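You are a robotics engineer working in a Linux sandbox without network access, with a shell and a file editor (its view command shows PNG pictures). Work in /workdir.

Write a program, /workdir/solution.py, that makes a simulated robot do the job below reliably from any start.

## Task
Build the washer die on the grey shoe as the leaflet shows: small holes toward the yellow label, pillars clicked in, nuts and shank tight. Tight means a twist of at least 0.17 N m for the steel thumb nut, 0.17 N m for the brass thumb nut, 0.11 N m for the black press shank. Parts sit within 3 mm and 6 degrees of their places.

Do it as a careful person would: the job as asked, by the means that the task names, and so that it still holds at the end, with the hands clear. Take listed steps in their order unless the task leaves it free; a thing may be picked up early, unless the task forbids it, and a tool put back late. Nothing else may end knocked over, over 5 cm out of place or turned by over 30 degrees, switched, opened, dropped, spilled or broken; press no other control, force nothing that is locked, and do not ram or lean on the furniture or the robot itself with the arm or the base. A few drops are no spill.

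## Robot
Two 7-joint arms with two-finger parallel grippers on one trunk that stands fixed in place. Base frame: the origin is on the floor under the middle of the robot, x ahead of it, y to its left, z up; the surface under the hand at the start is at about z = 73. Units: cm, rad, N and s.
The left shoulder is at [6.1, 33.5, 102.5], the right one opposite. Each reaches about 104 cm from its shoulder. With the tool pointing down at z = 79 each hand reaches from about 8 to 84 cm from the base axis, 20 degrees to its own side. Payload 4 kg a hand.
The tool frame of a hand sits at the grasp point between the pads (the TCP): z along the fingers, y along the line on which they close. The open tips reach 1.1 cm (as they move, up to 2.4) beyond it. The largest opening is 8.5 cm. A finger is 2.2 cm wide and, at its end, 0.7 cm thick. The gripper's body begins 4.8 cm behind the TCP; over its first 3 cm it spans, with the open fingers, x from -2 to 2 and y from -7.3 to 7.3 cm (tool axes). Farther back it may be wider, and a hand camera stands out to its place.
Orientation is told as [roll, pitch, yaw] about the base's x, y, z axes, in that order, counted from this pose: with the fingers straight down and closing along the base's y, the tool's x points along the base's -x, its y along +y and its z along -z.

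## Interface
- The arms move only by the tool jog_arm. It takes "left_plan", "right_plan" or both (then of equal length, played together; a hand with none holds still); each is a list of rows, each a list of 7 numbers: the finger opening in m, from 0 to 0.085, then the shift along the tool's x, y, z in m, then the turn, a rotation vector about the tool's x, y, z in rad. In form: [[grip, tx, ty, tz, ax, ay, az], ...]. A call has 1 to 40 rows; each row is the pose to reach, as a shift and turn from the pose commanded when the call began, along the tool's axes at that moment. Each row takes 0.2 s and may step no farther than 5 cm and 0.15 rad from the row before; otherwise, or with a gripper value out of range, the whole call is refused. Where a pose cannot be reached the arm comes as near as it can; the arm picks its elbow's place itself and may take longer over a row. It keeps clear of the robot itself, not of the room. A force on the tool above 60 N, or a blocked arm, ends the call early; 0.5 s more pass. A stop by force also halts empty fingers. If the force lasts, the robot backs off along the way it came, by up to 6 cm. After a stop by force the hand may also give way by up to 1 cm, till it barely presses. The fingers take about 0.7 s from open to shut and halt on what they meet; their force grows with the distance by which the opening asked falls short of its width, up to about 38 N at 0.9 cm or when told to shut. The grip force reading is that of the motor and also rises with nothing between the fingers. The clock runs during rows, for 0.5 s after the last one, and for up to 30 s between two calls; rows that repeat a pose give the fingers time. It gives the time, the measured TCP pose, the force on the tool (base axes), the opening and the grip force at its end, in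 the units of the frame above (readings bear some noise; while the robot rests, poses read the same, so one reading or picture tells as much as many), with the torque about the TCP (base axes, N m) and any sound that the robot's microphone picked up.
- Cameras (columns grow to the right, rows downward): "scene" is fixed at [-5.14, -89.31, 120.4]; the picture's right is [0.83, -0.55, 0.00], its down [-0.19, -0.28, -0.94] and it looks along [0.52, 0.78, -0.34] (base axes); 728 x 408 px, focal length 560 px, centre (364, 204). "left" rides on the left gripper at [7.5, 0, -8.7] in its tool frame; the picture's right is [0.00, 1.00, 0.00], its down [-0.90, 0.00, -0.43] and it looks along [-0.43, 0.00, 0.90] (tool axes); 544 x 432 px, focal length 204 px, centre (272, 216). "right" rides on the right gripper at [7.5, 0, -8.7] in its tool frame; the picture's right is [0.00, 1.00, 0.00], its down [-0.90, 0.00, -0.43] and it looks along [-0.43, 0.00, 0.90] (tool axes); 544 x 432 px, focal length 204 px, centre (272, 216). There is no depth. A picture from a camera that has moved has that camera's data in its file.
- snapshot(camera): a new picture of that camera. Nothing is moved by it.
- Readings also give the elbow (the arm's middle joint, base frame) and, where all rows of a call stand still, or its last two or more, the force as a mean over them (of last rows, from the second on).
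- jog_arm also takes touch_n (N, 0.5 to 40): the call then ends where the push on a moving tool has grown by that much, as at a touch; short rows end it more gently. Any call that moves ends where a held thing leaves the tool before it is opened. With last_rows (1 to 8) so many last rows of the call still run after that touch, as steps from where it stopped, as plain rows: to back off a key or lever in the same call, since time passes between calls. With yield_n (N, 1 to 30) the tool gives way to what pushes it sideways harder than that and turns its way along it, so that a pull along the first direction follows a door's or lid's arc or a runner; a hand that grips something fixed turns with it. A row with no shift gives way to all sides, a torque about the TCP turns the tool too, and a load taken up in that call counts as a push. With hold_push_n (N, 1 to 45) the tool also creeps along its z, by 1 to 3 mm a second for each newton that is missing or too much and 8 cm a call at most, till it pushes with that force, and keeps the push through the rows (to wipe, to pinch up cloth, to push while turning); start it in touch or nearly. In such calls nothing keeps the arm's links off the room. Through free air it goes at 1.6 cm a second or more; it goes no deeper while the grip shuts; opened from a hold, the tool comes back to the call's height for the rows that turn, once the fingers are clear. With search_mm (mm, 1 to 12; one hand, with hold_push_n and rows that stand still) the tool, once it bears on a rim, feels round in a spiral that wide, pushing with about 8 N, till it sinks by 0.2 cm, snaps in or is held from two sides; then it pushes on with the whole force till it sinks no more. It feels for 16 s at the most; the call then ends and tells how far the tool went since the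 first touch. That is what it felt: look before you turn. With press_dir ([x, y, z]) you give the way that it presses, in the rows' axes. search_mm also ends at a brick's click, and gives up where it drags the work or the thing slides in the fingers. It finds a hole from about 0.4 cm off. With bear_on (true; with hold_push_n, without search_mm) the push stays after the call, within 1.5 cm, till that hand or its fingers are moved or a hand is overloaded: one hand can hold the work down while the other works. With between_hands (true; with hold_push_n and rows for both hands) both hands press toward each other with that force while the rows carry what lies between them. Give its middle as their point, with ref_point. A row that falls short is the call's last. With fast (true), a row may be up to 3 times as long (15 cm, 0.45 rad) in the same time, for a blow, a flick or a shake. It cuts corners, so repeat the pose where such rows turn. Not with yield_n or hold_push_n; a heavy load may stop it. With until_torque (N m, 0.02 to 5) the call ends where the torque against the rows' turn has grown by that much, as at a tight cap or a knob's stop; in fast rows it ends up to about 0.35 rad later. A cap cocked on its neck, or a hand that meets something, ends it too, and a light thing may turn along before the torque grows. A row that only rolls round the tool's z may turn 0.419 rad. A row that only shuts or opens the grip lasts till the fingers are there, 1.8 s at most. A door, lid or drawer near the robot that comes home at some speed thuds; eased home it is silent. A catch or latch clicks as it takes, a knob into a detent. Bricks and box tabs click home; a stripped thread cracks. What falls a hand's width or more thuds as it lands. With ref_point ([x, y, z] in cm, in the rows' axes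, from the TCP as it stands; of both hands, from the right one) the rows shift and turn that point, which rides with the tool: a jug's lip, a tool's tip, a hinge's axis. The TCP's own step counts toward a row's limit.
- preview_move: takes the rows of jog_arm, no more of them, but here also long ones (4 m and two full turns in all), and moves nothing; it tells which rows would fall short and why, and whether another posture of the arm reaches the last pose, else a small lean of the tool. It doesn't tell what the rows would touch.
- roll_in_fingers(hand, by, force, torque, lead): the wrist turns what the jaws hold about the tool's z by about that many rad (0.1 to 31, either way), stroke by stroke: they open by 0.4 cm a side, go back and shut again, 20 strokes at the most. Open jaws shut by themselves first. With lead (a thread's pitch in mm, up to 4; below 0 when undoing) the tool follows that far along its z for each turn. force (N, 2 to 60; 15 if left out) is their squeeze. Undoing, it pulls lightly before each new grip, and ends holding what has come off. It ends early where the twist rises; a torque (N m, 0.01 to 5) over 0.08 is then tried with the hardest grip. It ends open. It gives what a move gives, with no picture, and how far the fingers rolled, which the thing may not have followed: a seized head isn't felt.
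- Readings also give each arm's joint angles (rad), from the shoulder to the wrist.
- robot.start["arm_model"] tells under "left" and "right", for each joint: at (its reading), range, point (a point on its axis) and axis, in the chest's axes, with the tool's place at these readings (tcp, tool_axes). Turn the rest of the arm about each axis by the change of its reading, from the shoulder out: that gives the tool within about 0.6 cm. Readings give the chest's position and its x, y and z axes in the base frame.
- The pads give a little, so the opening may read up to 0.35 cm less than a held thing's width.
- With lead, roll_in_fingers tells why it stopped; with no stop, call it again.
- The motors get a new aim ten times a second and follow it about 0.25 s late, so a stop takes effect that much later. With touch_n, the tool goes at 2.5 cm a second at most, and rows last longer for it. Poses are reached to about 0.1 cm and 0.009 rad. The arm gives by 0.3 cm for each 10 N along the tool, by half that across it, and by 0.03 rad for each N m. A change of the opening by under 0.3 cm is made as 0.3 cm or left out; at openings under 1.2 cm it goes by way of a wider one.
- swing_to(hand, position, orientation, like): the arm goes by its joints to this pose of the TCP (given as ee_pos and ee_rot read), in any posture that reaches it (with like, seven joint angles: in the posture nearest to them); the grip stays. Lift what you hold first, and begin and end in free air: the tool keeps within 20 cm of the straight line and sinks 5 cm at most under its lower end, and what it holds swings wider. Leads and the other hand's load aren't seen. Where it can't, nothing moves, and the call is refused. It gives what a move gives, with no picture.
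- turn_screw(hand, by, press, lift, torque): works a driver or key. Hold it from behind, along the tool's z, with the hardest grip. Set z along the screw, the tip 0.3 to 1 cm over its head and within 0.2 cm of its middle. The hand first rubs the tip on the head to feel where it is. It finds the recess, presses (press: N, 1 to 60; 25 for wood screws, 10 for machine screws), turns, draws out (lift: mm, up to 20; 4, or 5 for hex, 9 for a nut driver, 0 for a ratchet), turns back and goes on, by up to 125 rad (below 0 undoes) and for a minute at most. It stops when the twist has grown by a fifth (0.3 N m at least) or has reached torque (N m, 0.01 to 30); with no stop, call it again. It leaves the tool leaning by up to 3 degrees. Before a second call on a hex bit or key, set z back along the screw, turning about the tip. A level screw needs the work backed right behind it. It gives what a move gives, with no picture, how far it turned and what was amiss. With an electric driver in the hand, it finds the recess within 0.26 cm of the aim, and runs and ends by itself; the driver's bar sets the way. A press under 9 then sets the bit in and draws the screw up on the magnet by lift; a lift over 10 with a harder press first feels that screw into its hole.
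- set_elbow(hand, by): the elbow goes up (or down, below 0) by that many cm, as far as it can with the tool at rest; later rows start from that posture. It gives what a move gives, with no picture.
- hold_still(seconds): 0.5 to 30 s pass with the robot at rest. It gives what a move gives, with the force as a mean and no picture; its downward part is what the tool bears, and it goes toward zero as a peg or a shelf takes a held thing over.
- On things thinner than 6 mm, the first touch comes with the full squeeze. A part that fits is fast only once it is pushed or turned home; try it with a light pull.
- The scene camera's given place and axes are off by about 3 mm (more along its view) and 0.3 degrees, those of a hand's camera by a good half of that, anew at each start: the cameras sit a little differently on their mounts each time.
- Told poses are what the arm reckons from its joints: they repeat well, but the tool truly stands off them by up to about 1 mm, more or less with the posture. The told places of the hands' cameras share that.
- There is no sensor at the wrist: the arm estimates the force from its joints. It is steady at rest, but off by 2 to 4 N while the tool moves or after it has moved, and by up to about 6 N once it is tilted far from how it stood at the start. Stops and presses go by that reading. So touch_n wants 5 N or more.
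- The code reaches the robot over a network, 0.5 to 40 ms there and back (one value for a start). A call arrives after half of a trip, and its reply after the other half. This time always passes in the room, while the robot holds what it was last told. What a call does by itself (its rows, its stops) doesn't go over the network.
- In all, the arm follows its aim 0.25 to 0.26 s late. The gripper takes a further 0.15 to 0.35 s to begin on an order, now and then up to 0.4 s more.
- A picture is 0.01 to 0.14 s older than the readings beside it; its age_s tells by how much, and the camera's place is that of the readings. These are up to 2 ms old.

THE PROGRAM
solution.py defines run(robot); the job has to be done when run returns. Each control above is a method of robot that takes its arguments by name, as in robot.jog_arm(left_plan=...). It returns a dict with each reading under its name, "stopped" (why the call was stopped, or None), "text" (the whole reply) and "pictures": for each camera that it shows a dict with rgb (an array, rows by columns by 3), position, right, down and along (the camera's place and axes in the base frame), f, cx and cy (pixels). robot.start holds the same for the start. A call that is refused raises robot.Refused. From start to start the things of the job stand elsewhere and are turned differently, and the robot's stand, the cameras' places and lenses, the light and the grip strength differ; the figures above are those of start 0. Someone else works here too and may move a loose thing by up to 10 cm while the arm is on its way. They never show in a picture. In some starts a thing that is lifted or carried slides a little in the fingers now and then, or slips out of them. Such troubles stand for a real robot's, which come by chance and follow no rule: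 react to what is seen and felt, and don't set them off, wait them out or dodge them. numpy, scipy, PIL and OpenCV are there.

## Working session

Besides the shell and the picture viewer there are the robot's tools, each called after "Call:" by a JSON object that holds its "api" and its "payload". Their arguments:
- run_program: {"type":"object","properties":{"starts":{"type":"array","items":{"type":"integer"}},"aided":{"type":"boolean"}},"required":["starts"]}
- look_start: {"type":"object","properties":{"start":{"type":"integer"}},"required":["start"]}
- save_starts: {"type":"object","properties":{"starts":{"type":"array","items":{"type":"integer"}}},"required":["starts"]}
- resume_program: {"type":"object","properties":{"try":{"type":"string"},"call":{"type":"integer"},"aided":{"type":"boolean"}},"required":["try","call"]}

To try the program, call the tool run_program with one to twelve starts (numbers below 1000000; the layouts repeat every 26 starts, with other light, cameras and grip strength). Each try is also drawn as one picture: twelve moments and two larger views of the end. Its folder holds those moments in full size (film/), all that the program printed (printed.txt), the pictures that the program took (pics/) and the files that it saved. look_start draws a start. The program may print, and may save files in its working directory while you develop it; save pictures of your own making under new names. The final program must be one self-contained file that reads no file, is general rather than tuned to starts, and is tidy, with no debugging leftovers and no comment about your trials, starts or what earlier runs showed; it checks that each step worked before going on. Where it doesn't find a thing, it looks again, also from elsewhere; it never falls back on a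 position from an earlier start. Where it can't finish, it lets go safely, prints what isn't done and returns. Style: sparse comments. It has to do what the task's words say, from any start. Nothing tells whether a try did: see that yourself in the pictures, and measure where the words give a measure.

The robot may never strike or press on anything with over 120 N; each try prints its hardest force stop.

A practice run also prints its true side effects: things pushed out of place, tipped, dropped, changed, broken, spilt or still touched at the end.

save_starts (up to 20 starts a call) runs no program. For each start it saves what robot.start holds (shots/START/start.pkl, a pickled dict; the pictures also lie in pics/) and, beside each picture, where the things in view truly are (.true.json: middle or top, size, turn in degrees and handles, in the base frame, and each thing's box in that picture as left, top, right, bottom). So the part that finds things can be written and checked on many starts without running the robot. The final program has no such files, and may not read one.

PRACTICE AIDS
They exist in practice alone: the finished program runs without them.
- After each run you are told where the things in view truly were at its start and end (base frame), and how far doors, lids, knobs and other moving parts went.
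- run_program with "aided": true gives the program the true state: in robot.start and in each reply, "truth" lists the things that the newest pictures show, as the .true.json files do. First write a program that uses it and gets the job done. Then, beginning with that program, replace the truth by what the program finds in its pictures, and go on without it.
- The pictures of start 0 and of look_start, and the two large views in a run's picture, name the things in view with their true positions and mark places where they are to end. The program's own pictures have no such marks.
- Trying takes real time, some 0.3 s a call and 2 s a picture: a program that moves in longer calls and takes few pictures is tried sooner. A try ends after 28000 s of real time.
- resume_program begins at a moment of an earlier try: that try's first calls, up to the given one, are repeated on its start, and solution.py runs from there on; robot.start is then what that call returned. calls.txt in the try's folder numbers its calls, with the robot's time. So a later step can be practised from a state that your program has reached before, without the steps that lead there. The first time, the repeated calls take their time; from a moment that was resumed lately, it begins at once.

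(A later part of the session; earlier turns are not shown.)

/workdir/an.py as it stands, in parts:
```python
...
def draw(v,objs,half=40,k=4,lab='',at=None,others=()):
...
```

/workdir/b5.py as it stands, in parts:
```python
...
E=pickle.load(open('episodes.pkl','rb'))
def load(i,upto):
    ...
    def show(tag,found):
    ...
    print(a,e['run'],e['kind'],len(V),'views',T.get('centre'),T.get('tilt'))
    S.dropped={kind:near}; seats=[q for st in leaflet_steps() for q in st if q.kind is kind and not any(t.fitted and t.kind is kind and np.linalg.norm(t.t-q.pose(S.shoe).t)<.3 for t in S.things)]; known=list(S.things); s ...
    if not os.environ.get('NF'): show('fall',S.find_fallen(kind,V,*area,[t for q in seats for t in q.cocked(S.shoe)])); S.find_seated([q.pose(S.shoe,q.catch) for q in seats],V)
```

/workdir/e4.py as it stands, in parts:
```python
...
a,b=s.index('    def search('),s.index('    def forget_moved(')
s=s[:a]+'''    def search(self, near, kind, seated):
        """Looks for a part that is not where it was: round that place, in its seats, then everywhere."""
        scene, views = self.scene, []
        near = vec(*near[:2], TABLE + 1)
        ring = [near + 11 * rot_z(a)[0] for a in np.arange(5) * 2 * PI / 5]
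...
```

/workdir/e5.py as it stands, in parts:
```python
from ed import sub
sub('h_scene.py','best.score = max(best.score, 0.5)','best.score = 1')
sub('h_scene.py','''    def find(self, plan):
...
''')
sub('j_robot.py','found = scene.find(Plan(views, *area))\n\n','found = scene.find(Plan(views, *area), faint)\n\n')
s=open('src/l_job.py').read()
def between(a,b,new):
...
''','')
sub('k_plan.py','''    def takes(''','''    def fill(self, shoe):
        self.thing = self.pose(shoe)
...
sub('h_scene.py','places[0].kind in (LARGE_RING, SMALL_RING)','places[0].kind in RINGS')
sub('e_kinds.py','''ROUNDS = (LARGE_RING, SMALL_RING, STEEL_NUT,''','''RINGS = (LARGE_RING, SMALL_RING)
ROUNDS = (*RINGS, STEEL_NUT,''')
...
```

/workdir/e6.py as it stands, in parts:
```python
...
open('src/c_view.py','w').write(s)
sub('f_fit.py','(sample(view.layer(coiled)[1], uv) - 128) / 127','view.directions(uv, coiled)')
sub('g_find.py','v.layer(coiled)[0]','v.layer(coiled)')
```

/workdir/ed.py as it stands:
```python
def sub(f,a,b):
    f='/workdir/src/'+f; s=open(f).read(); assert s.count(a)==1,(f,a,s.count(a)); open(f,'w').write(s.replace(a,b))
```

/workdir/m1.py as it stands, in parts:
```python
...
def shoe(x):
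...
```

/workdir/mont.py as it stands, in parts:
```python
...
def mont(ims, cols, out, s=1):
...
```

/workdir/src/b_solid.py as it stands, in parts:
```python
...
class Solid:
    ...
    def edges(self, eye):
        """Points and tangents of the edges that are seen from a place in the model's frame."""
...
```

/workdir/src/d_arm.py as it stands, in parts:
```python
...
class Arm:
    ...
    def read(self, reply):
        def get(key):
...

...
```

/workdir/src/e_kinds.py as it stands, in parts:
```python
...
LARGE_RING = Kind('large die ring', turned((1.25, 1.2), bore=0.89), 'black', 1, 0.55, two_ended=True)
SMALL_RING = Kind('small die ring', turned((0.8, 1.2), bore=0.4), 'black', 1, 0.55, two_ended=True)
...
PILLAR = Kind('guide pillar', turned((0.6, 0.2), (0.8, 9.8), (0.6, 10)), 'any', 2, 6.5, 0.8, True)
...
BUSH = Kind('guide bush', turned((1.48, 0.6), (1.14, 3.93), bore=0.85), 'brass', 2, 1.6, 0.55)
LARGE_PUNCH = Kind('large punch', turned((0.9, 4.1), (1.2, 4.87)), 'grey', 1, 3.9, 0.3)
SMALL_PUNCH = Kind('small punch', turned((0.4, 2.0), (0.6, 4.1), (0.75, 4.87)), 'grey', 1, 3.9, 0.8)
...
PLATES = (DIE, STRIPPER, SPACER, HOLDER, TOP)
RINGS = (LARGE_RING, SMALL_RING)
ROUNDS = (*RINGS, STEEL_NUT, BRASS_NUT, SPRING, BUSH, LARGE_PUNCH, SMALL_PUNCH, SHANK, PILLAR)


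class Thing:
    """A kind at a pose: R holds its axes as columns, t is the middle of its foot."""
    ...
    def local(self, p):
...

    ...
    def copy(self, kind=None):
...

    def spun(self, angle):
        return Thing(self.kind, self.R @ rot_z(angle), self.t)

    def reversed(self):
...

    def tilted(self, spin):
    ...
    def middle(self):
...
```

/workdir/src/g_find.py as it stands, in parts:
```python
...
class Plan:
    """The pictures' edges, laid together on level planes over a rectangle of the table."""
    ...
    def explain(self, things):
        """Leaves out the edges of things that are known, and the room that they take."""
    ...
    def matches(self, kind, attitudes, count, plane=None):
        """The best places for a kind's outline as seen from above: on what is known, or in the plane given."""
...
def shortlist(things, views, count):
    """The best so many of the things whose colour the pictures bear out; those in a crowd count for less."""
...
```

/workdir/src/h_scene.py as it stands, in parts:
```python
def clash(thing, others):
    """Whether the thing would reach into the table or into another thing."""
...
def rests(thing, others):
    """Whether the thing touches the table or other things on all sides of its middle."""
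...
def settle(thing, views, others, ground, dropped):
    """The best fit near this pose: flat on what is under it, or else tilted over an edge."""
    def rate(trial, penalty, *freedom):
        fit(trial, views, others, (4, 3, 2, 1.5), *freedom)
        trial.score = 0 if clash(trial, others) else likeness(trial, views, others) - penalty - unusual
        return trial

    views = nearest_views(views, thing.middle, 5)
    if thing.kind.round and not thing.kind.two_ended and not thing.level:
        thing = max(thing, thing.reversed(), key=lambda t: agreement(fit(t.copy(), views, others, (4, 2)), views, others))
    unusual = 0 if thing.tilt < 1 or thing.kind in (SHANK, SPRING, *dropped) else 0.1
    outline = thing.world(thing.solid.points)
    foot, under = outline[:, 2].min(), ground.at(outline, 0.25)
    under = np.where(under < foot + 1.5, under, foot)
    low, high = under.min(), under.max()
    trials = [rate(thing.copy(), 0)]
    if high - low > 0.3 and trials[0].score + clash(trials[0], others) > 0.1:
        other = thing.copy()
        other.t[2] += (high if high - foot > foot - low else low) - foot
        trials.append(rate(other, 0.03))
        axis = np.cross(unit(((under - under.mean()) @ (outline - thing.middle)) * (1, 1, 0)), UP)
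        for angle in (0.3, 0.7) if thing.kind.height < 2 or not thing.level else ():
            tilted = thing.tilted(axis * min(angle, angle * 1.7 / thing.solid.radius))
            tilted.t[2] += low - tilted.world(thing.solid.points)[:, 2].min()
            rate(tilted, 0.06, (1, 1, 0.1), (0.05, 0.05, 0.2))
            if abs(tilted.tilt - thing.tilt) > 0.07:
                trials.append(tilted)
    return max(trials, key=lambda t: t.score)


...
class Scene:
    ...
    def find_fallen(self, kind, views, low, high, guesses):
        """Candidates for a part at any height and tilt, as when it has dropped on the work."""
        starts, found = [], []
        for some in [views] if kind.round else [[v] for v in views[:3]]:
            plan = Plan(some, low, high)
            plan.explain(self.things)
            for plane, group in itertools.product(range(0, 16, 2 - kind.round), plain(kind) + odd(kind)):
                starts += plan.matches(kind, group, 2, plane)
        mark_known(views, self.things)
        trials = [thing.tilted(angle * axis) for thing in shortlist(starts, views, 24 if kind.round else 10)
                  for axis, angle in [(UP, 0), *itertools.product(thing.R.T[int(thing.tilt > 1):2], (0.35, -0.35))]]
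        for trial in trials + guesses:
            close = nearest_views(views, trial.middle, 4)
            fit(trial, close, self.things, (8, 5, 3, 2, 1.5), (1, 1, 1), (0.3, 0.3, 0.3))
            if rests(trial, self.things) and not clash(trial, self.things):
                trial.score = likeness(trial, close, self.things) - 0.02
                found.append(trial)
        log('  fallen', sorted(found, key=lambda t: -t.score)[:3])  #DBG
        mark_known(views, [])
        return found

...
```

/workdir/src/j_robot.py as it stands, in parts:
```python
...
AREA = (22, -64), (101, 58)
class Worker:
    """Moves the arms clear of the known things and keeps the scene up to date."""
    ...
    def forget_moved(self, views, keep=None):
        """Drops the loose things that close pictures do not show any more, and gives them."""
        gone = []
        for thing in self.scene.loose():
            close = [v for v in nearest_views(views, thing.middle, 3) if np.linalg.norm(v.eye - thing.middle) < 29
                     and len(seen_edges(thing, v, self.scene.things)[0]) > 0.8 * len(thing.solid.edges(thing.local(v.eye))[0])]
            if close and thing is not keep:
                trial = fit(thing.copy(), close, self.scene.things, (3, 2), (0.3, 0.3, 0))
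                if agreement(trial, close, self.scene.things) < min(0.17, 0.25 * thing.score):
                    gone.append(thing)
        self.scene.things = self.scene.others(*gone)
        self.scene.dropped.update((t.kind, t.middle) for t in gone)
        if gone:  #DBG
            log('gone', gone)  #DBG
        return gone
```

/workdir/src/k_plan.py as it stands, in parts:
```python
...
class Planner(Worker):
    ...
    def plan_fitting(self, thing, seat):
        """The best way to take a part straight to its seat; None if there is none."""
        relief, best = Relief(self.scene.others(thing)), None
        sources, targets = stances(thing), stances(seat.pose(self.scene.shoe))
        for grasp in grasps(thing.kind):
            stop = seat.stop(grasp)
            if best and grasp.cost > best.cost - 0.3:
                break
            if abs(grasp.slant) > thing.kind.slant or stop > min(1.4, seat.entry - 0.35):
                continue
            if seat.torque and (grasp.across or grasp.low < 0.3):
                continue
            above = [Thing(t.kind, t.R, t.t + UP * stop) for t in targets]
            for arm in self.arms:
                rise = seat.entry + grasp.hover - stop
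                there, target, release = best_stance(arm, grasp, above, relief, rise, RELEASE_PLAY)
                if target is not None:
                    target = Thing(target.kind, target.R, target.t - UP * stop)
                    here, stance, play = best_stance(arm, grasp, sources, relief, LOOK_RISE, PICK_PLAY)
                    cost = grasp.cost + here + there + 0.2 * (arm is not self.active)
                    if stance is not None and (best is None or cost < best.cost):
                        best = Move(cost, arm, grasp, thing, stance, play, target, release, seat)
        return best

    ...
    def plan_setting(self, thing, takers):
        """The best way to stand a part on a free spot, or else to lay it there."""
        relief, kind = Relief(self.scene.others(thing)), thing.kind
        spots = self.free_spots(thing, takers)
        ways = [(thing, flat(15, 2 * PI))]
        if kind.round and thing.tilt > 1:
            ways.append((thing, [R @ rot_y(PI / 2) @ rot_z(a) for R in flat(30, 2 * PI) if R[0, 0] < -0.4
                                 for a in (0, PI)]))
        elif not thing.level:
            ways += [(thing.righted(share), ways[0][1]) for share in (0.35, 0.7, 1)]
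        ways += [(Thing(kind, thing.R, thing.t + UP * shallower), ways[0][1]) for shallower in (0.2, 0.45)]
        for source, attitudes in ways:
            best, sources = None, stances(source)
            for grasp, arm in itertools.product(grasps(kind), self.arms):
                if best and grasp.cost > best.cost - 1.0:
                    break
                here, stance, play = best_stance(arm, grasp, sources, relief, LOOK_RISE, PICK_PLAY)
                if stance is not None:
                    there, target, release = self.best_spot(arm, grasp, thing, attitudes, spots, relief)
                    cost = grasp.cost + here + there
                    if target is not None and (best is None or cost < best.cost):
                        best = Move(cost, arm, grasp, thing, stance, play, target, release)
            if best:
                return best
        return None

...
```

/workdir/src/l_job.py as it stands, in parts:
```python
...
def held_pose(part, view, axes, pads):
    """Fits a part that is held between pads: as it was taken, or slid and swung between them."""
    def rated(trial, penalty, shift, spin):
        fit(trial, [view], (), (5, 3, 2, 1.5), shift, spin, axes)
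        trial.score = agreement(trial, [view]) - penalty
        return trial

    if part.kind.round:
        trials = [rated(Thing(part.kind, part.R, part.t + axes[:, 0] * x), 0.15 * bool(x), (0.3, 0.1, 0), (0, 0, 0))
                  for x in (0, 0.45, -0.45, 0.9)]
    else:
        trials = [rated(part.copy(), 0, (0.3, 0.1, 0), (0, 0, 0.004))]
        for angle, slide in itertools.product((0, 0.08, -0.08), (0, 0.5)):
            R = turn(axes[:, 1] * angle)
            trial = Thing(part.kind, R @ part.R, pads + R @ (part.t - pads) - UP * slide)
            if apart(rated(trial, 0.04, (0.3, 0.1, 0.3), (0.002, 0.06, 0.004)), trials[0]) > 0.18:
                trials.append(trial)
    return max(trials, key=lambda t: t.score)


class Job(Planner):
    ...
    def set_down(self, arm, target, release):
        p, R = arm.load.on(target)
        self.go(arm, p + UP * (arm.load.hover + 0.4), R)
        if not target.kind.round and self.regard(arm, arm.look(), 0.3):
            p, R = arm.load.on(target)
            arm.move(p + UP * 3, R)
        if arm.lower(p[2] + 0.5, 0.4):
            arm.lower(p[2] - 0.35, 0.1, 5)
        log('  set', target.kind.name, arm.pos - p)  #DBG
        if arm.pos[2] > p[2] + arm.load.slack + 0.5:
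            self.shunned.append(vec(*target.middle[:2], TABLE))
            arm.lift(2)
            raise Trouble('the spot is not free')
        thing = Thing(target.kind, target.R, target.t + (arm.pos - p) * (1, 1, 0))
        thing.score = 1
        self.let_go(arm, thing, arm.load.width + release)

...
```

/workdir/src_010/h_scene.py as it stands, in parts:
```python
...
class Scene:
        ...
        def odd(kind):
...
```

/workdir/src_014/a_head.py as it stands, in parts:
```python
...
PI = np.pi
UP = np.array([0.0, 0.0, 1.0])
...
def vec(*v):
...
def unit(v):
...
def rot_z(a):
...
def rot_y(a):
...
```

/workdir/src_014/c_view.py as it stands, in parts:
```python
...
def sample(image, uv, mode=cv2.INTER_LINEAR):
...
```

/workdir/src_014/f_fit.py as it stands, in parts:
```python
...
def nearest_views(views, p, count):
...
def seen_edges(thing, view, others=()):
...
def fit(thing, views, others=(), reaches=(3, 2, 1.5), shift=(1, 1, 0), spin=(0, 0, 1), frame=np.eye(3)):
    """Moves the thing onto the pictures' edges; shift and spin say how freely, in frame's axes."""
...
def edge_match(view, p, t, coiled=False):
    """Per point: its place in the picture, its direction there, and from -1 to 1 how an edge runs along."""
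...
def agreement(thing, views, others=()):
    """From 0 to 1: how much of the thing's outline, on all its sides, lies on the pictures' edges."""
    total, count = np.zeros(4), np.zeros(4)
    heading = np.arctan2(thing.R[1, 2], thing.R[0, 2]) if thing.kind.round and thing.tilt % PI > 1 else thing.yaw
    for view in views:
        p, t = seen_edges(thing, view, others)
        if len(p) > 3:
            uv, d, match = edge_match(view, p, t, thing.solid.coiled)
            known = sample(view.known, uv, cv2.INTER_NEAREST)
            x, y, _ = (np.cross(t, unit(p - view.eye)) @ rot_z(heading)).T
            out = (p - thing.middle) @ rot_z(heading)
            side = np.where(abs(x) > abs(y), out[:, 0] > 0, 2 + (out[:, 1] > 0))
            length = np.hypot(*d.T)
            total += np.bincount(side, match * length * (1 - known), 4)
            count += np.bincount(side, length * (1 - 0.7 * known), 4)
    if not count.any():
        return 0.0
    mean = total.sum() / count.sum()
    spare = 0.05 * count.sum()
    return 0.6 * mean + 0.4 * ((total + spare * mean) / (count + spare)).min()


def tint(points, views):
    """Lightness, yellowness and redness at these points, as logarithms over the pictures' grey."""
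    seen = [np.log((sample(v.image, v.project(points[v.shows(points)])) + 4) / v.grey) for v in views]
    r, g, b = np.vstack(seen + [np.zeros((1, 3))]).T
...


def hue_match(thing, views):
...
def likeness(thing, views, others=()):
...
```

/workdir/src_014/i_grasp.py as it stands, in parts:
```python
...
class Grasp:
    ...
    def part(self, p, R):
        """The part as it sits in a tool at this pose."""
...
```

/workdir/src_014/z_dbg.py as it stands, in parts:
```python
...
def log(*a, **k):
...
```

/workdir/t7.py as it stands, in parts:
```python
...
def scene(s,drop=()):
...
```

```bash
cd /workdir && python3 - <<'E'
from ed import sub
sub('h_scene.py','''    if thing.kind.round and not thing.kind.two_ended and not thing.level:
        thing = max(thing, thing.reversed(), key=lambda t: agreement(fit(t.copy(), views, others, (4, 2)), views, others))
''','''    if thing.kind.round and not thing.level and thing.kind.height > 2:
        ends = [thing] + [thing.swung(PI)] * (not thing.kind.two_ended)
        starts = [Thing(t.kind, t.R, t.t + t.R[:, 2] * (1, 1, 0) * share * t.kind.height)
                  for t in ends for share in (0, 0.12, -0.12)]
        thing = max((fit(t, views, others, (7, 4, 2)) for t in starts), key=lambda t: agreement(t, views, others))
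''')
sub('h_scene.py','thing.swung(PI)','thing.tilted(UP * PI)')
sub('h_scene.py','if rests(trial, self.things) and not clash','if (trial in guesses or rests(trial, self.things)) and not clash')
E
cat > t.py <<'E'
from b5 import *
e,r,S,V,kind=load(59,E[59]['stages'][1]); near=e['lost'][0]; span=24
area=np.maximum(near[:2]-span,AREA[0]),np.minimum(near[:2]+span,AREA[1])
P=Plan(V,*area); P.explain(S.things)
m=P.matches(kind,odd(kind)[0],120)
t=settle(m[0],V,S.things,P.relief,{kind}); c=nearest_views(V,t.middle,5); print(t,clash(t,S.things),agreement(t,c,S.things),hue_match(t,c),[o for o in S.things if clash(t,[o])])
E
python3 t.py 2>&1 | cut -c1-700
```

```text
<guide pillar [43.75 -6.86 73.8 ] tilt 90 yaw -50.8 s 0.00> True 0.2727841672537772 1.0 [<guide bush [44.1  -9.7  74.96] tilt 0 yaw -0.0 s 0.71>]
```

```bash
cd /workdir && python3 - <<'E'
from ed import sub
sub('j_robot.py','''                trial = fit(thing.copy(), close, self.scene.things, (3, 2), (0.3, 0.3, 0))
                if agreement(trial, close, self.scene.things) < min(0.17, 0.25 * thing.score):
                    gone.append(thing)
''','''                stayed = fit(thing.copy(), close, things, (3, 2), (0.3, 0.3, 0))
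                nudged = fit(thing.copy(), close, things, (10, 8, 5, 3, 2))
                score = agreement(stayed, close, things)
                if likeness(nudged, close, things) > max(0.45, score + 0.2):
                    log('nudged', thing, nudged)  #DBG
                    thing.R, thing.t = nudged.R, nudged.t
                elif score < min(0.17, 0.25 * thing.score):
                    gone.append(thing)
''')
sub('j_robot.py','''        """Drops the loose things that close pictures do not show any more, and gives them."""
        gone = []
''','''        """Follows loose things that were nudged; drops and gives those that close pictures no longer show."""
        gone, things = [], self.scene.things
''')
sub('j_robot.py','''            close = [v for v in nearest_views(views, thing.middle, 3) if np.linalg.norm(v.eye - thing.middle) < 29
                     and len(seen_edges(thing, v, self.scene.things)[0]) > 0.8 * len(thing.solid.edges(thing.local(v.eye))[0])]
''','''            close = [v for v in nearest_views(views, thing.middle, 3) if np.linalg.norm(v.eye - thing.middle) < 33
                     and len(seen_edges(thing, v, things)[0]) > 0.8 * len(thing.solid.edges(thing.local(v.eye))[0])]
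''')
s=open('/workdir/b5.py').read()
s=s.replace("known=list(S.things); show('find'","W=Worker.__new__(Worker); W.scene=S; W.forget_moved(V); known=list(S.things); show('find'")
open('/workdir/b5.py','w').write(s)
E
(NF=1 python3 b5.py 59:1 59:2 60 61 62:1 69 70 73 74 75 > o1.txt 2>&1 &  NF=1 python3 b5.py 76:2 41:1 51 46 29 33 39 40 > o2.txt 2>&1; python3 b5.py 6 >> o2.txt; wait); cat o1.txt o2.txt | grep -v '^  fallen' | cut -c1-200
```

```text
59:1 014_start3 guide pillar 14 views [44.1, -6.6, 73.8] 90
nudged <guide bush [44.1  -9.7  74.96] tilt 0 yaw -0.0 s 0.71> <guide bush [43.51 -9.89 74.96] tilt 0 yaw 0.0 s 0.00>
    find 12s true [] other [<guide pillar [ 69.93 -29.92  78.9 ] tilt 0 yaw -0.3 s 0.54>]
59:2 014_start3 guide pillar 50 views [44.1, -6.6, 73.8] 90
nudged <guide bush [44.1  -9.7  74.96] tilt 0 yaw -0.0 s 0.71> <guide bush [43.51 -9.89 74.96] tilt 0 yaw 0.0 s 0.00>
    find 15s true [] other [<guide pillar [ 69.94 -29.93  78.9 ] tilt 0 yaw -0.1 s 0.55>]
60 014_start3 guide pillar 3 views [44.2, 0.6, 78.0] 0
nudged <guide bush [44.1  -9.7  74.96] tilt 0 yaw -0.0 s 0.71> <guide bush [43.52 -9.95 74.96] tilt 0 yaw 0.0 s 0.00>
    find 8s true [<guide pillar [44.12  0.59 78.  ] tilt 0 yaw -0.0 s 0.62>] other [<guide pillar [40.07  1.91 73.8 ] tilt 90 yaw 161.6 s 0.29>]
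61 014_start3 die spring 5 views [45.4, -2.4, 74.3] 90
    find 2s true [<die spring [45.23 -2.4  74.22] tilt 90 yaw -29.6 s 0.89>] other [<die spring [ 43.46 -10.3   74.22] tilt 90 yaw 69.1 s 0.00>]
62:1 014_start3 guide bush 10 views [75.9, -5.3, 74.3] 96
    find 12s true [<guide bush [75.71 -5.13 74.33] tilt 96 yaw -139.0 s 0.48>] other [<guide bush [ 62.72 -22.06  75.87] tilt 0 yaw 0.0 s 0.10>]
69 014_start7 die spring 5 views [46.8, 13.5, 74.3] 90
    find 1s true [<die spring [46.6  13.56 74.22] tilt 90 yaw -15.8 s 0.82>] other []
70 014_start7 guide bush 3 views [41.7, -19.7, 74.3] 96
gone [<small punch [ 39.85 -22.84  75.43] tilt 0 yaw 0.0 s 0.38>]
    find 4s true [<guide bush [ 41.79 -19.72  74.33] tilt 96 yaw -42.7 s 0.73>] other [<guide bush [ 24.07 -24.77  74.33] tilt 96 yaw 1.5 s 0.05>]
73 014_start7 large punch 3 views [71.3, 4.8, 74.1] 86
    find 11s true [<large punch [71.22  4.7  74.08] tilt 86 yaw 7.6 s 0.64>] other [<large punch [64.69 -0.43 83.43] tilt 0 yaw 0.0 s 0.17>]
74 014_start7 large punch 5 views [49.5, 7.9, 74.1] 86
    find 24s true [<large punch [49.52  8.01 74.08] tilt 86 yaw 89.7 s 0.56>] other [<large punch [60.28 -8.69 74.98] tilt 86 yaw 89.5 s 0.09>]
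75 014_start7 large punch 5 views [76.9, 3.1, 74.1] 86
    find 28s true [<large punch [76.88  3.23 74.08] tilt 86 yaw 148.4 s 0.47>] other [<large punch [62.09 20.16 75.94] tilt 0 yaw 0.0 s 0.15>]
76:2 014_start7 small punch 46 views [40.3, -25.8, 73.6] 86
    find 16s true [<small punch [ 40.41 -25.87  73.63] tilt 86 yaw -80.2 s 0.45>] other [<small punch [ 37.65 -58.97  73.63] tilt 86 yaw 86.6 s 0.28>]
41:1 014_start1 press shank 8 views None None
    find 8s true [] other [<press shank [27.14  2.45 74.2 ] tilt 90 yaw -125.6 s 0.77>]
51 014_start10 press shank 5 views None None
    find 11s true [] other [<press shank [53.17 -5.83 74.2 ] tilt 90 yaw -177.2 s 0.64>]
46 014_start10 small punch 3 views [56.5, 6.6, 75.4] 0
    find 7s true [<small punch [56.56  6.61 75.43] tilt 0 yaw -0.0 s 0.36>] other [<small punch [57.76 20.65 73.63] tilt 86 yaw -176.5 s 0.16>]
29 010_start3 die spring 3 views [65.4, -40.9, 75.2] 90
    find 1s true [<die spring [ 65.44 -40.75  75.12] tilt 90 yaw -178.0 s 0.71>] other []
33 010_start7 guide pillar 3 views None None
    find 3s true [] other [<guide pillar [ 41.48 -34.7   78.  ] tilt 0 yaw -0.0 s 0.50>]
39 014_start1 brass thumb nut 3 views [40.2, -31.0, 74.2] 90
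    find 1s true [<brass thumb nut [ 40.26 -31.04  74.2 ] tilt 90 yaw -161.0 s 0.85>] other [<brass thumb nut [ 52.18 -33.13  74.6 ] tilt 0 yaw -0.0 s 0.08>]
40 014_start1 brass thumb nut 3 views [44.9, -23.0, 74.2] 90
    find 2s true [<brass thumb nut [ 44.89 -23.    74.2 ] tilt 90 yaw -12.5 s 0.80>] other [<brass thumb nut [ 50.94 -13.78  75.1 ] tilt 90 yaw -170.9 s 0.03>]
6 010_start2 guide pillar 3 views [55.9, 21.1, 79.4] 20
    find 7s true [] other [<guide pillar [60.41 34.33 73.8 ] tilt 90 yaw -152.2 s 0.20>]
    fall 30s true [<guide pillar [55.95 21.05 79.49] tilt 20 yaw -1.5 s 0.45>] other [<guide pillar [60.41 34.24 73.8 ] tilt 93 yaw -92.0 s 0.21>]
  seated? [<guide pillar [57.21 21.98 78.79] tilt 0 yaw -90.0 s -0.09>]
```

```bash
cd /workdir && cat > t.py <<'E'
from b5 import *
an.RGB=True
e,r,S,V,kind=load(59,E[59]['stages'][1]); near=e['lost'][0]; span=24
area=np.maximum(near[:2]-span,AREA[0]),np.minimum(near[:2]+span,AREA[1])
W=Worker.__new__(Worker); W.scene=S; W.forget_moved(V)
P=Plan(V,*area); P.explain(S.things)
m=P.matches(kind,odd(kind)[0],120); print(m[0])
t=settle(m[0],V,S.things,P.relief,{kind}); c=nearest_views(V,t.middle,5); print(t,clash(t,S.things),agreement(t,c,S.things),hue_match(t,c),[o for o in S.things if clash(t,[o])])
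R=rot_z(np.radians(-58.5))@rot_y(PI/2); T=Thing(kind,R,vec(44.08,-6.64,73.8)-R@kind.solid.middle); print(agreement(T,c,S.things),[round(agreement(T,[v],S.things),2) for v in c])
mont([draw(v,[t,T],65,3,str(v.n)) for v in c],3,'v/a.png')
E
python3 t.py 2>&1 | cut -c1-700
```

```text
nudged <guide bush [44.1  -9.7  74.96] tilt 0 yaw -0.0 s 0.71> <guide bush [43.51 -9.89 74.96] tilt 0 yaw 0.0 s 0.00>
<guide pillar [42.93 -6.4  73.8 ] tilt 90 yaw 118.8 s 0.41>
<guide pillar [42.94 -6.39 73.8 ] tilt 90 yaw -125.7 s 0.00> True 0.35324150038223984 1.0 [<guide bush [43.51 -9.89 74.96] tilt 0 yaw 0.0 s 0.71>]
0.3451899045122355 [np.float64(0.46), np.float64(0.26), np.float64(0.25), np.float64(0.25), np.float64(0.48)]
```

View /workdir/v/a.png

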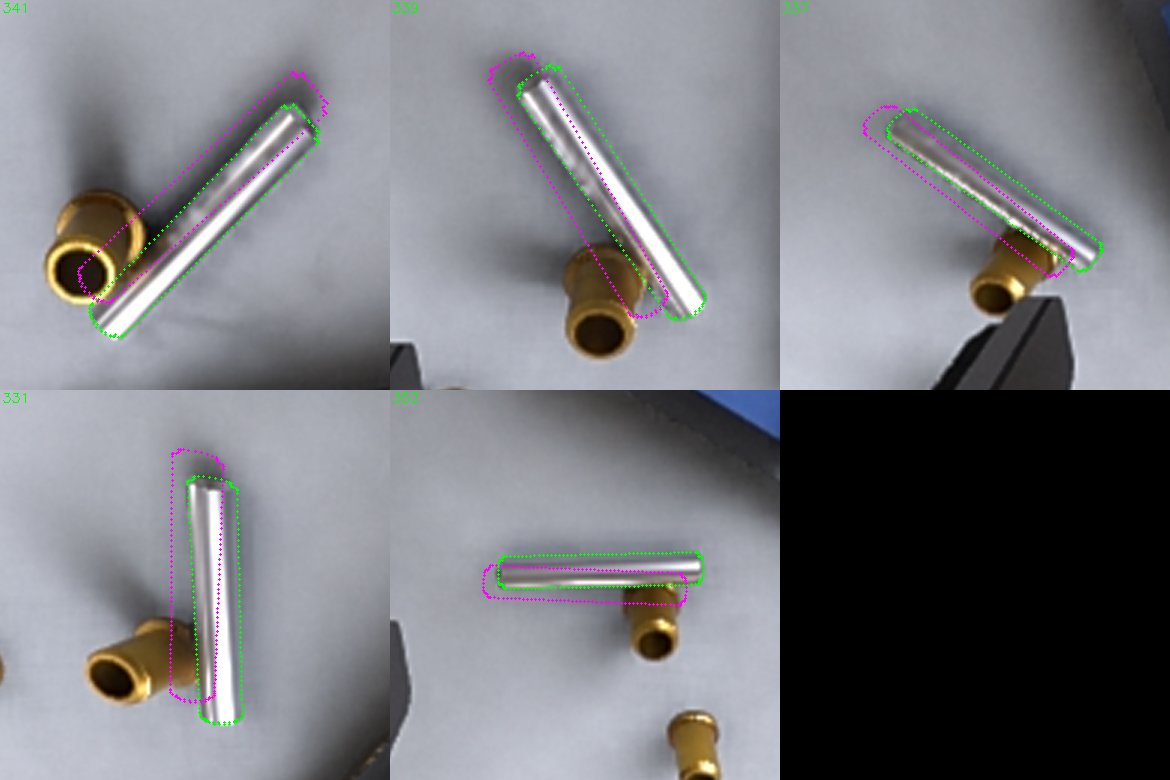

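```bash
cd /workdir && python3 - <<'E'
from ed import sub
sub('f_fit.py','''def tint(points, views):''','''def gleam(thing, views, others):
    """From 0 to 1: how much more sharply a polished rod is streaked than the ground beside it."""
    rates = [0.0]
    for view in views:
        p, t = seen_edges(thing, view, others)
        side = np.abs(t @ thing.R[:, 2]) > 0.9
        p, t = p[side], t[side]
        out = (thing.local(p) * (1, 1, 0)) @ thing.R.T
        lines = [p - share * out for share in (0.25, 0.55, 0.85)] + [p + gap * unit(out) for gap in (0.45, 0.8)]
        if len(p):
            streaks = [np.maximum(edge_match(view, line, t)[2], 0) ** 5 for line in lines]
            rates += list(np.mean(streaks[:3], 0) - np.mean(streaks[3:], 0))
    return max(0.0, np.mean(rates))


def tint(points, views):''')
E
cat > t.py <<'E'
from b5 import *
for i,k in ((59,1),(59,0),(73,0),(74,0),(75,0),(76,2),(62,1),(70,0),(60,1),(6,0),(51,0)):
    e,r,S,V,kind=load(i,E[i]['stages'][k]); near=e['lost'][0] if e['lost'] else S.shoe.t; span=(24,24,200)[k]
    area=np.maximum(near[:2]-span,AREA[0]),np.minimum(near[:2]+span,AREA[1])
    W=Worker.__new__(Worker); W.scene=S; W.forget_moved(V)
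    P=Plan(V,*area); P.explain(S.things); print(i,kind.name,e['truth'].get('centre'))
    out=[]
    for t in shortlist(P.matches(kind,odd(kind)[0],120),V,5):
        t=settle(t,V,S.things,P.relief,{kind}); c=nearest_views(V,t.middle,5)
        out.append(f"{t.middle[:2].round(1)} {agreement(t,c,S.things):.2f}/{gleam(t,c,S.things):.2f}")
    print('   ',' '.join(out))
    if i==59:
        R=rot_z(np.radians(-58.5))@rot_y(PI/2); 
        for d in ((0,0),(0,.3),(0,-.3),(0,.6),(0,-.6),(1,0),(-1,0)):
            T=Thing(kind,R,vec(44.08,-6.64,73.8)-R@kind.solid.middle+R@vec(0,d[1],d[0])); c=nearest_views(V,T.middle,5); print(d,f"{agreement(T,c,S.things):.2f}/{gleam(T,c,S.things):.2f}",end='; ')
        print()
E
python3 t.py 2>&1 | grep -v '^nudged\|^gone' | cut -c1-300
```

```text
59 guide pillar [44.1, -6.6, 73.8]
    [42.9 -6.4] 0.35/0.10 [57.7 11.8] 0.16/0.11 [ 50.6 -10.4] 0.25/0.12 [65.3 -6.7] 0.13/0.00 [50.3  0.4] 0.18/0.03
(0, 0) 0.35/0.35; (0, 0.3) 0.28/0.33; (0, -0.3) 0.30/0.37; (0, 0.6) 0.28/0.22; (0, -0.6) 0.31/0.27; (1, 0) 0.07/0.35; (-1, 0) 0.10/0.31; 
59 guide pillar [44.1, -6.6, 73.8]
    [44.7 -6.2] 0.47/0.13 [57.8 11.7] 0.16/0.11 [65.2 -6.8] 0.19/0.12 [63.6 -7.4] 0.22/0.00 [50.2 -0.3] 0.18/0.04
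(0, 0) 0.37/0.32; (0, 0.3) 0.40/0.28; (0, -0.3) 0.24/0.36; (0, 0.6) 0.44/0.20; (0, -0.6) 0.15/0.32; (1, 0) 0.08/0.30; (-1, 0) 0.09/0.29; 
73 large punch [71.3, 4.8, 74.1]
    [71.2  4.7] 0.64/0.30 [71.4  3.5] 0.25/0.07 [ 77.1 -29.3] 0.26/0.13 [60.7 -9.6] 0.09/0.00 [71.3  7.9] 0.07/0.00
74 large punch [49.5, 7.9, 74.1]
    [49.5  8. ] 0.56/0.43 [ 63.2 -11.3] 0.14/0.00 [61.5 -9.1] 0.14/0.04 [63.4 -8.5] 0.15/0.00 [25.6  6.9] 0.15/0.02
75 large punch [76.9, 3.1, 74.1]
    [76.9  3.2] 0.47/0.37 [61.2 -9.4] 0.21/0.03 [63.  -9.4] 0.19/0.00 [59.5 -9.1] 0.14/0.01 [61.5 25.6] 0.05/0.00
76 small punch [40.3, -25.8, 73.6]
    [ 40.4 -25.9] 0.45/0.33 [ 37.6 -59. ] 0.31/0.15 [ 69.4 -58.9] 0.27/0.01 [ 71. -59.] 0.25/0.00 [ 47.3 -58.9] 0.24/0.03
62 guide bush [75.9, -5.3, 74.3]
    [75.7 -5.1] 0.48/0.26 [54.7  1.2] 0.13/0.00 [55.9 -1. ] 0.08/0.00 [52.8  6.3] -0.01/0.01 [55.7  4.6] 0.05/0.00
70 guide bush [41.7, -19.7, 74.3]
    [ 41.8 -19.7] 0.73/0.39 [ 40.2 -25.8] 0.17/0.02 [ 43.5 -22.4] 0.06/0.01 [54.9 -9.5] 0.00/0.14 [24.9  5.5] 0.09/0.00
60 guide pillar [44.2, 0.6, 78.0]
    [ 55.8 -26.3] 0.28/0.04 [40.1  1.9] 0.28/0.02 [ 54.4 -26.6] 0.34/0.00 [56.4 12.1] 0.17/0.07 [ 65.6 -26.2] 0.31/0.13
6 guide pillar [55.9, 21.1, 79.4]
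    [61.  34.2] 0.17/0.07 [67.  16.4] 0.00/0.00 [60.9 40.6] 0.14/0.03 [65.5 17.5] 0.11/0.00 [51.4 12.1] 0.21/0.01
51 press shank None
    [53.2 -5.8] 0.64/0.00 [ 66.4 -14.7] 0.18/0.00 [ 53.1 -10.2] 0.11/0.00 [51.6 -3.4] 0.12/0.06 [ 67.7 -12.5] 0.16/0.00
```

```bash
cd /workdir && python3 - <<'E'
from ed import sub
sub('h_scene.py','''        ends = [thing] + [thing.tilted(UP * PI)] * (not thing.kind.two_ended)
        starts = [Thing(t.kind, t.R, t.t + t.R[:, 2] * (1, 1, 0) * share * t.kind.height)
                  for t in ends for share in (0, 0.12, -0.12)]
        thing = max((fit(t, views, others, (7, 4, 2)) for t in starts), key=lambda t: agreement(t, views, others))
''','''        along = unit(thing.R[:, 2] * (1, 1, 0))
        for way, turns in ((np.cross(along, UP), (0,)), (along, (0,) if thing.kind.two_ended else (0, PI))):
            starts = [thing.tilted(UP * a).moved(way * by) for a in turns for by in (0, 0.5, -0.5, 1, -1)]
            thing = max((fit(t, views, others, (3, 2)) for t in starts), key=lambda t: agreement(t, views, others))
''')
sub('e_kinds.py','''    def spun(self, angle):''','''    def moved(self, shift):
        return Thing(self.kind, self.R, self.t + shift)

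    def spun(self, angle):''')
sub('e_kinds.py','''RINGS = (LARGE_RING, SMALL_RING)
''','''RINGS = (LARGE_RING, SMALL_RING)
POLISHED = (PILLAR, BUSH, LARGE_PUNCH, SMALL_PUNCH)
''')
sub('f_fit.py','''    return 0.6 * mean + 0.4 * ((total + spare * mean) / (count + spare)).min()
''','''    score = 0.6 * mean + 0.4 * ((total + spare * mean) / (count + spare)).min()
    if thing.kind in POLISHED and abs(thing.R[2, 2]) < 0.5:
        return 0.6 * score + 0.9 * gleam(thing, views, others)
    return score
''')
sub('k_plan.py','Thing(kind, thing.R, thing.t + UP * shallower)','thing.moved(UP * shallower)')
sub('k_plan.py','[Thing(t.kind, t.R, t.t + UP * stop) for t in targets]','[t.moved(UP * stop) for t in targets]')
sub('k_plan.py','Thing(target.kind, target.R, target.t - UP * stop)','target.moved(-UP * stop)')
sub('l_job.py','Thing(part.kind, part.R, part.t + axes[:, 0] * x)','part.moved(axes[:, 0] * x)')
sub('l_job.py','Thing(target.kind, target.R, target.t + (arm.pos - p) * (1, 1, 0))','target.moved((arm.pos - p) * (1, 1, 0))')
E
(NF=1 python3 b5.py 59 59:1 59:2 60 61 62:1 69 70 73 74 75 > o1.txt 2>&1 &  NF=1 python3 b5.py 76:2 41:1 51 46 29 33  > o2.txt 2>&1; python3 b5.py 59 60 >> o2.txt; wait); cat o1.txt o2.txt | grep -v '^  fallen\|^nudged\|^  seated' | cut -c1-200
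```

```text
59 014_start3 guide pillar 5 views [44.1, -6.6, 73.8] 90
    find 22s true [<guide pillar [44.32 -6.47 73.8 ] tilt 90 yaw -59.2 s 0.50>] other [<guide pillar [ 69.92 -24.94  78.9 ] tilt 0 yaw 0.1 s 0.31>]
59:1 014_start3 guide pillar 14 views [44.1, -6.6, 73.8] 90
    find 21s true [<guide pillar [43.76 -7.02 73.8 ] tilt 90 yaw 116.9 s 0.44>] other [<guide pillar [ 69.93 -29.92  78.9 ] tilt 0 yaw -0.3 s 0.54>]
59:2 014_start3 guide pillar 50 views [44.1, -6.6, 73.8] 90
    find 20s true [<guide pillar [44.04 -6.66 73.8 ] tilt 90 yaw -59.2 s 0.54>] other [<guide pillar [ 69.94 -29.93  78.9 ] tilt 0 yaw -0.1 s 0.55>]
60 014_start3 guide pillar 3 views [44.2, 0.6, 78.0] 0
    find 16s true [<guide pillar [44.12  0.59 78.  ] tilt 0 yaw -0.0 s 0.62>] other [<guide pillar [63.95 -7.22 74.6 ] tilt 90 yaw -66.6 s 0.32>]
61 014_start3 die spring 5 views [45.4, -2.4, 74.3] 90
    find 3s true [<die spring [45.22 -2.4  74.22] tilt 90 yaw -23.6 s 0.88>] other [<die spring [ 43.59 -10.38  74.22] tilt 90 yaw 60.5 s 0.00>]
62:1 014_start3 guide bush 10 views [75.9, -5.3, 74.3] 96
    find 21s true [<guide bush [75.71 -5.13 74.33] tilt 96 yaw -139.1 s 0.52>] other [<guide bush [ 62.72 -22.06  75.87] tilt 0 yaw 0.0 s 0.10>]
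69 014_start7 die spring 5 views [46.8, 13.5, 74.3] 90
    find 2s true [<die spring [46.61 13.55 74.22] tilt 90 yaw -16.5 s 0.83>] other []
70 014_start7 guide bush 3 views [41.7, -19.7, 74.3] 96
gone [<small punch [ 39.85 -22.84  75.43] tilt 0 yaw 0.0 s 0.38>]
    find 8s true [<guide bush [ 41.79 -19.72  74.33] tilt 96 yaw -42.6 s 0.78>] other [<guide bush [ 24.06 -24.94  74.33] tilt 96 yaw 2.2 s 0.03>]
73 014_start7 large punch 3 views [71.3, 4.8, 74.1] 86
    find 20s true [<large punch [71.21  4.7  74.08] tilt 86 yaw 7.4 s 0.65>] other [<large punch [64.69 -0.43 83.43] tilt 0 yaw 0.0 s 0.17>]
74 014_start7 large punch 5 views [49.5, 7.9, 74.1] 86
    find 44s true [<large punch [49.52  8.01 74.08] tilt 86 yaw 89.8 s 0.72>] other [<large punch [58.19 -7.04 74.98] tilt 86 yaw 3.1 s 0.12>]
75 014_start7 large punch 5 views [76.9, 3.1, 74.1] 86
    find 49s true [<large punch [76.88  3.23 74.08] tilt 86 yaw 148.4 s 0.61>] other [<large punch [62.09 20.16 75.94] tilt 0 yaw 0.0 s 0.15>]
76:2 014_start7 small punch 46 views [40.3, -25.8, 73.6] 86
    find 18s true [<small punch [ 40.41 -25.87  73.63] tilt 86 yaw -80.2 s 0.56>] other [<small punch [ 37.64 -58.96  73.63] tilt 86 yaw 86.5 s 0.29>]
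41:1 014_start1 press shank 8 views None None
    find 12s true [] other [<press shank [27.14  2.45 74.2 ] tilt 90 yaw -126.9 s 0.77>]
51 014_start10 press shank 5 views None None
    find 16s true [] other [<press shank [53.17 -5.83 74.2 ] tilt 90 yaw -178.1 s 0.64>]
46 014_start10 small punch 3 views [56.5, 6.6, 75.4] 0
    find 14s true [<small punch [56.56  6.61 75.43] tilt 0 yaw -0.0 s 0.36>] other [<small punch [61.25 -6.55 73.63] tilt 86 yaw 9.1 s 0.34>]
29 010_start3 die spring 3 views [65.4, -40.9, 75.2] 90
    find 1s true [<die spring [ 65.44 -40.77  75.12] tilt 90 yaw -177.1 s 0.71>] other []
33 010_start7 guide pillar 3 views None None
    find 5s true [] other [<guide pillar [ 41.48 -34.7   78.  ] tilt 0 yaw -0.0 s 0.50>]
59 014_start3 guide pillar 5 views [44.1, -6.6, 73.8] 90
    find 21s true [<guide pillar [44.32 -6.47 73.8 ] tilt 90 yaw -59.2 s 0.50>] other [<guide pillar [ 69.92 -24.94  78.9 ] tilt 0 yaw 0.1 s 0.31>]
    fall 59s true [] other [<guide pillar [56.76 11.74 74.25] tilt 90 yaw 87.2 s 0.19>]
60 014_start3 guide pillar 3 views [44.2, 0.6, 78.0] 0
    find 15s true [<guide pillar [44.12  0.59 78.  ] tilt 0 yaw -0.0 s 0.62>] other [<guide pillar [63.95 -7.22 74.6 ] tilt 90 yaw -66.6 s 0.32>]
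    fall 35s true [] other [<guide pillar [40.02  1.85 73.55] tilt 92 yaw -23.0 s 0.17>]
```

```bash
cd /workdir && cat > t.py <<'E'
from b5 import *
an.RGB=True
e,r,S,V,kind=load(46,E[46]['stages'][0])
T=Thing(kind,np.eye(3),vec(56.55,6.61,73))
ims=[draw(v,[T],30,5,f'{v.n} {agreement(T,[v],S.things):.2f}',others=S.things) for v in V]
ims+=[draw(v,[],45,150/45,f'{v.n}',at=vec(61.25,-6.55,73.6)) for v in V]
mont(ims,3,'v/a.png'); print([t for t in S.things if np.linalg.norm(t.middle-(61,-6.5,74))<12])
E
python3 t.py
```

```text
[<brass thumb nut [ 62.73 -11.27  74.6 ] tilt 0 yaw 0.0 s 0.71>, <die spring [57.29 -4.32 74.22] tilt 90 yaw -88.8 s 0.77>, <guide pillar [62.24  1.02 78.6 ] tilt 0 yaw -90.0 s 0.00>, <die spring [62.24  1.03 77.2 ] tilt 0 yaw -90.0 s 0.00>]
```

View /workdir/v/a.png

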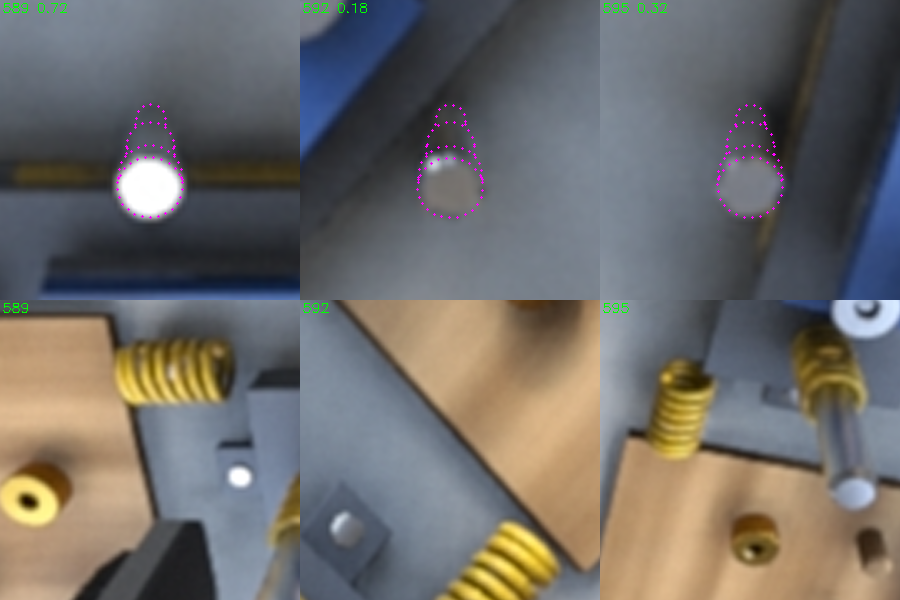

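```bash
cd /workdir && python3 - <<'E'
from ed import sub
sub('f_fit.py','''        lines = [p - share * out for share in (0.25, 0.55, 0.85)] + [p + gap * unit(out) for gap in (0.45, 0.8)]
        if len(p):
            streaks = [np.maximum(edge_match(view, line, t)[2], 0) ** 5 for line in lines]
            rates += list(np.mean(streaks[:3], 0) - np.mean(streaks[3:], 0))
''','''        lines = [p - share * out for share in (0.25, 0.55, 0.85)] + [p + gap * unit(out) for gap in (0.45, 0.8)]
        if len(p):
            uv, _, match = edge_match(view, np.vstack(lines), np.vstack([t] * 5))
            streaks, known = np.maximum(match, 0).reshape(5, -1) ** 5, sample(view.known, uv).reshape(5, -1)
            rates += list(streaks[:3].mean(0) * (1 - known[:3].max(0)) - streaks[3:].mean(0))
''')
E
(NF=1 python3 b5.py 46 59 60 76:2 > o1.txt 2>&1; python3 b1.py 014_start0 014_start2 014_start4 014_start6 014_start9 014_start11 >> o1.txt 2>&1 &  python3 b1.py 014_start1 014_start3 014_start5 014_start7 014_start10 014_start12 > o2.txt 2>&1; wait); cat o1.txt o2.txt | grep -v '^  fallen\|^nudged\|^  seated' | cut -c1-330
```

```text
46 014_start10 small punch 3 views [56.5, 6.6, 75.4] 0
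    find 11s true [<small punch [56.56  6.61 75.43] tilt 0 yaw -0.0 s 0.36>] other [<small punch [54.47 -3.83 73.63] tilt 86 yaw -68.1 s 0.21>]
59 014_start3 guide pillar 5 views [44.1, -6.6, 73.8] 90
    find 18s true [<guide pillar [44.32 -6.47 73.8 ] tilt 90 yaw -59.2 s 0.39>] other [<guide pillar [ 69.92 -24.94  78.9 ] tilt 0 yaw 0.1 s 0.31>]
60 014_start3 guide pillar 3 views [44.2, 0.6, 78.0] 0
    find 12s true [<guide pillar [44.12  0.59 78.  ] tilt 0 yaw -0.0 s 0.62>] other [<guide pillar [ 50.42 -10.87  73.8 ] tilt 90 yaw 107.3 s 0.25>]
76:2 014_start7 small punch 46 views [40.3, -25.8, 73.6] 86
    find 17s true [<small punch [ 40.41 -25.87  73.63] tilt 86 yaw -80.2 s 0.56>] other [<small punch [ 37.64 -58.96  73.63] tilt 86 yaw 86.5 s 0.29>]
014_start0 45 views 82s rss 244 missing []
   shsho:0.64 boboa:0.68 lelea:0.97 gupil:0.55 gupil:0.57 topla:0.84 pupla:0.82 sppla:0.81 stpla:0.80 dipla:0.71 brnut:0.82 dispr:0.77 stnut:0.76 gubus:0.74 dispr:0.73 brnut:0.72 larin:0.71 smrin:0.69 gubus:0.69 stnut:0.54 prsha:0.64 smpun:0.49 lapun:0.48
014_start2 45 views 64s rss 335 missing []
   shsho:0.73 boboa:0.72 lelea:0.98 gupil:0.56 gupil:0.67 topla:0.86 dipla:0.83 stpla:0.82 pupla:0.81 sppla:0.64 brnut:0.86 brnut:0.86 dispr:0.82 stnut:0.80 smrin:0.78 dispr:0.78 gubus:0.76 larin:0.74 gubus:0.70 stnut:0.65 lapun:0.56 prsha:0.67 smpun:0.40
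014_start4 45 views 60s rss 350 missing []
   shsho:0.66 boboa:0.74 lelea:0.86 gupil:0.64 gupil:0.60 topla:0.79 stpla:0.75 pupla:0.73 dipla:0.67 sppla:0.66 brnut:0.83 dispr:0.77 stnut:0.76 dispr:0.74 brnut:0.74 gubus:0.71 smrin:0.70 gubus:0.69 larin:0.68 stnut:0.65 lapun:0.55 smpun:0.55 prsha:0.72
014_start6 44 views 87s rss 362 missing []
   shsho:0.68 boboa:0.74 lelea:0.96 gupil:0.61 gupil:0.60 topla:0.84 stpla:0.80 pupla:0.78 sppla:0.73 dipla:0.73 smrin:0.84 brnut:0.83 gubus:0.79 brnut:0.77 dispr:0.77 dispr:0.67 stnut:0.65 larin:0.61 gubus:0.60 prsha:0.76 lapun:0.42 stnut:0.37 smpun:0.35
014_start9 45 views 66s rss 362 missing []
   shsho:0.69 boboa:0.73 lelea:0.92 gupil:0.63 gupil:0.47 topla:0.83 pupla:0.81 stpla:0.76 dipla:0.75 sppla:0.42 brnut:0.83 gubus:0.76 stnut:0.76 stnut:0.74 brnut:0.74 dispr:0.72 gubus:0.68 smrin:0.68 larin:0.59 dispr:0.59 lapun:0.58 prsha:0.74 smpun:0.50
014_start11 45 views 59s rss 373 missing []
   shsho:0.71 boboa:0.70 lelea:0.98 gupil:0.68 gupil:0.63 topla:0.88 dipla:0.86 pupla:0.86 stpla:0.82 sppla:0.77 brnut:0.87 stnut:0.85 stnut:0.84 dispr:0.81 dispr:0.79 smrin:0.78 gubus:0.77 brnut:0.76 larin:0.73 gubus:0.71 smpun:0.55 prsha:0.73 lapun:0.41
014_start1 45 views 64s rss 284 missing []
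   shsho:0.64 boboa:0.69 lelea:0.97 gupil:0.65 gupil:0.72 topla:0.88 dipla:0.83 stpla:0.81 pupla:0.81 sppla:0.79 smrin:0.87 brnut:0.84 larin:0.82 brnut:0.82 dispr:0.77 gubus:0.75 stnut:0.72 gubus:0.69 stnut:0.69 smpun:0.53 dispr:0.75 prsha:0.74 lapun:0.48
014_start3 45 views 62s rss 358 missing []
   shsho:0.66 boboa:0.70 lelea:0.96 gupil:0.58 gupil:0.64 topla:0.85 stpla:0.79 dipla:0.79 pupla:0.78 sppla:0.73 brnut:0.83 dispr:0.81 dispr:0.77 smrin:0.77 gubus:0.72 larin:0.71 gubus:0.71 brnut:0.70 stnut:0.66 stnut:0.63 lapun:0.61 smpun:0.51 prsha:0.73
014_start5 45 views 80s rss 378 missing []
   shsho:0.69 boboa:0.74 lelea:0.95 gupil:0.64 gupil:0.64 topla:0.85 sppla:0.81 pupla:0.80 stpla:0.79 dipla:0.67 brnut:0.74 brnut:0.74 stnut:0.74 gubus:0.73 larin:0.72 smrin:0.72 dispr:0.69 gubus:0.68 stnut:0.62 dispr:0.78 prsha:0.66 lapun:0.41 smpun:0.40
014_start7 45 views 62s rss 383 missing []
   shsho:0.66 boboa:0.71 lelea:0.97 gupil:0.58 gupil:0.64 topla:0.86 dipla:0.83 pupla:0.81 stpla:0.79 sppla:0.77 brnut:0.88 dispr:0.85 brnut:0.84 stnut:0.82 stnut:0.82 smrin:0.78 dispr:0.75 gubus:0.69 gubus:0.68 lapun:0.59 larin:0.55 prsha:0.66 smpun:0.39
014_start10 45 views 71s rss 383 missing ['press shank']
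   shsho:0.59 boboa:0.72 lelea:0.90 gupil:0.59 gupil:0.57 topla:0.87 stpla:0.79 pupla:0.77 dipla:0.76 sppla:0.64 dispr:0.87 brnut:0.83 smrin:0.80 larin:0.79 stnut:0.78 gubus:0.75 brnut:0.71 gubus:0.70 stnut:0.57 dispr:0.79 lapun:0.48 smpun:0.40
014_start12 45 views 68s rss 388 missing []
   shsho:0.71 boboa:0.69 lelea:0.96 gupil:0.61 gupil:0.64 topla:0.88 dipla:0.87 stpla:0.82 pupla:0.82 sppla:0.80 dispr:0.82 larin:0.81 brnut:0.80 stnut:0.77 brnut:0.77 dispr:0.76 smrin:0.74 gubus:0.72 stnut:0.71 gubus:0.65 lapun:0.62 prsha:0.76 smpun:0.32
```

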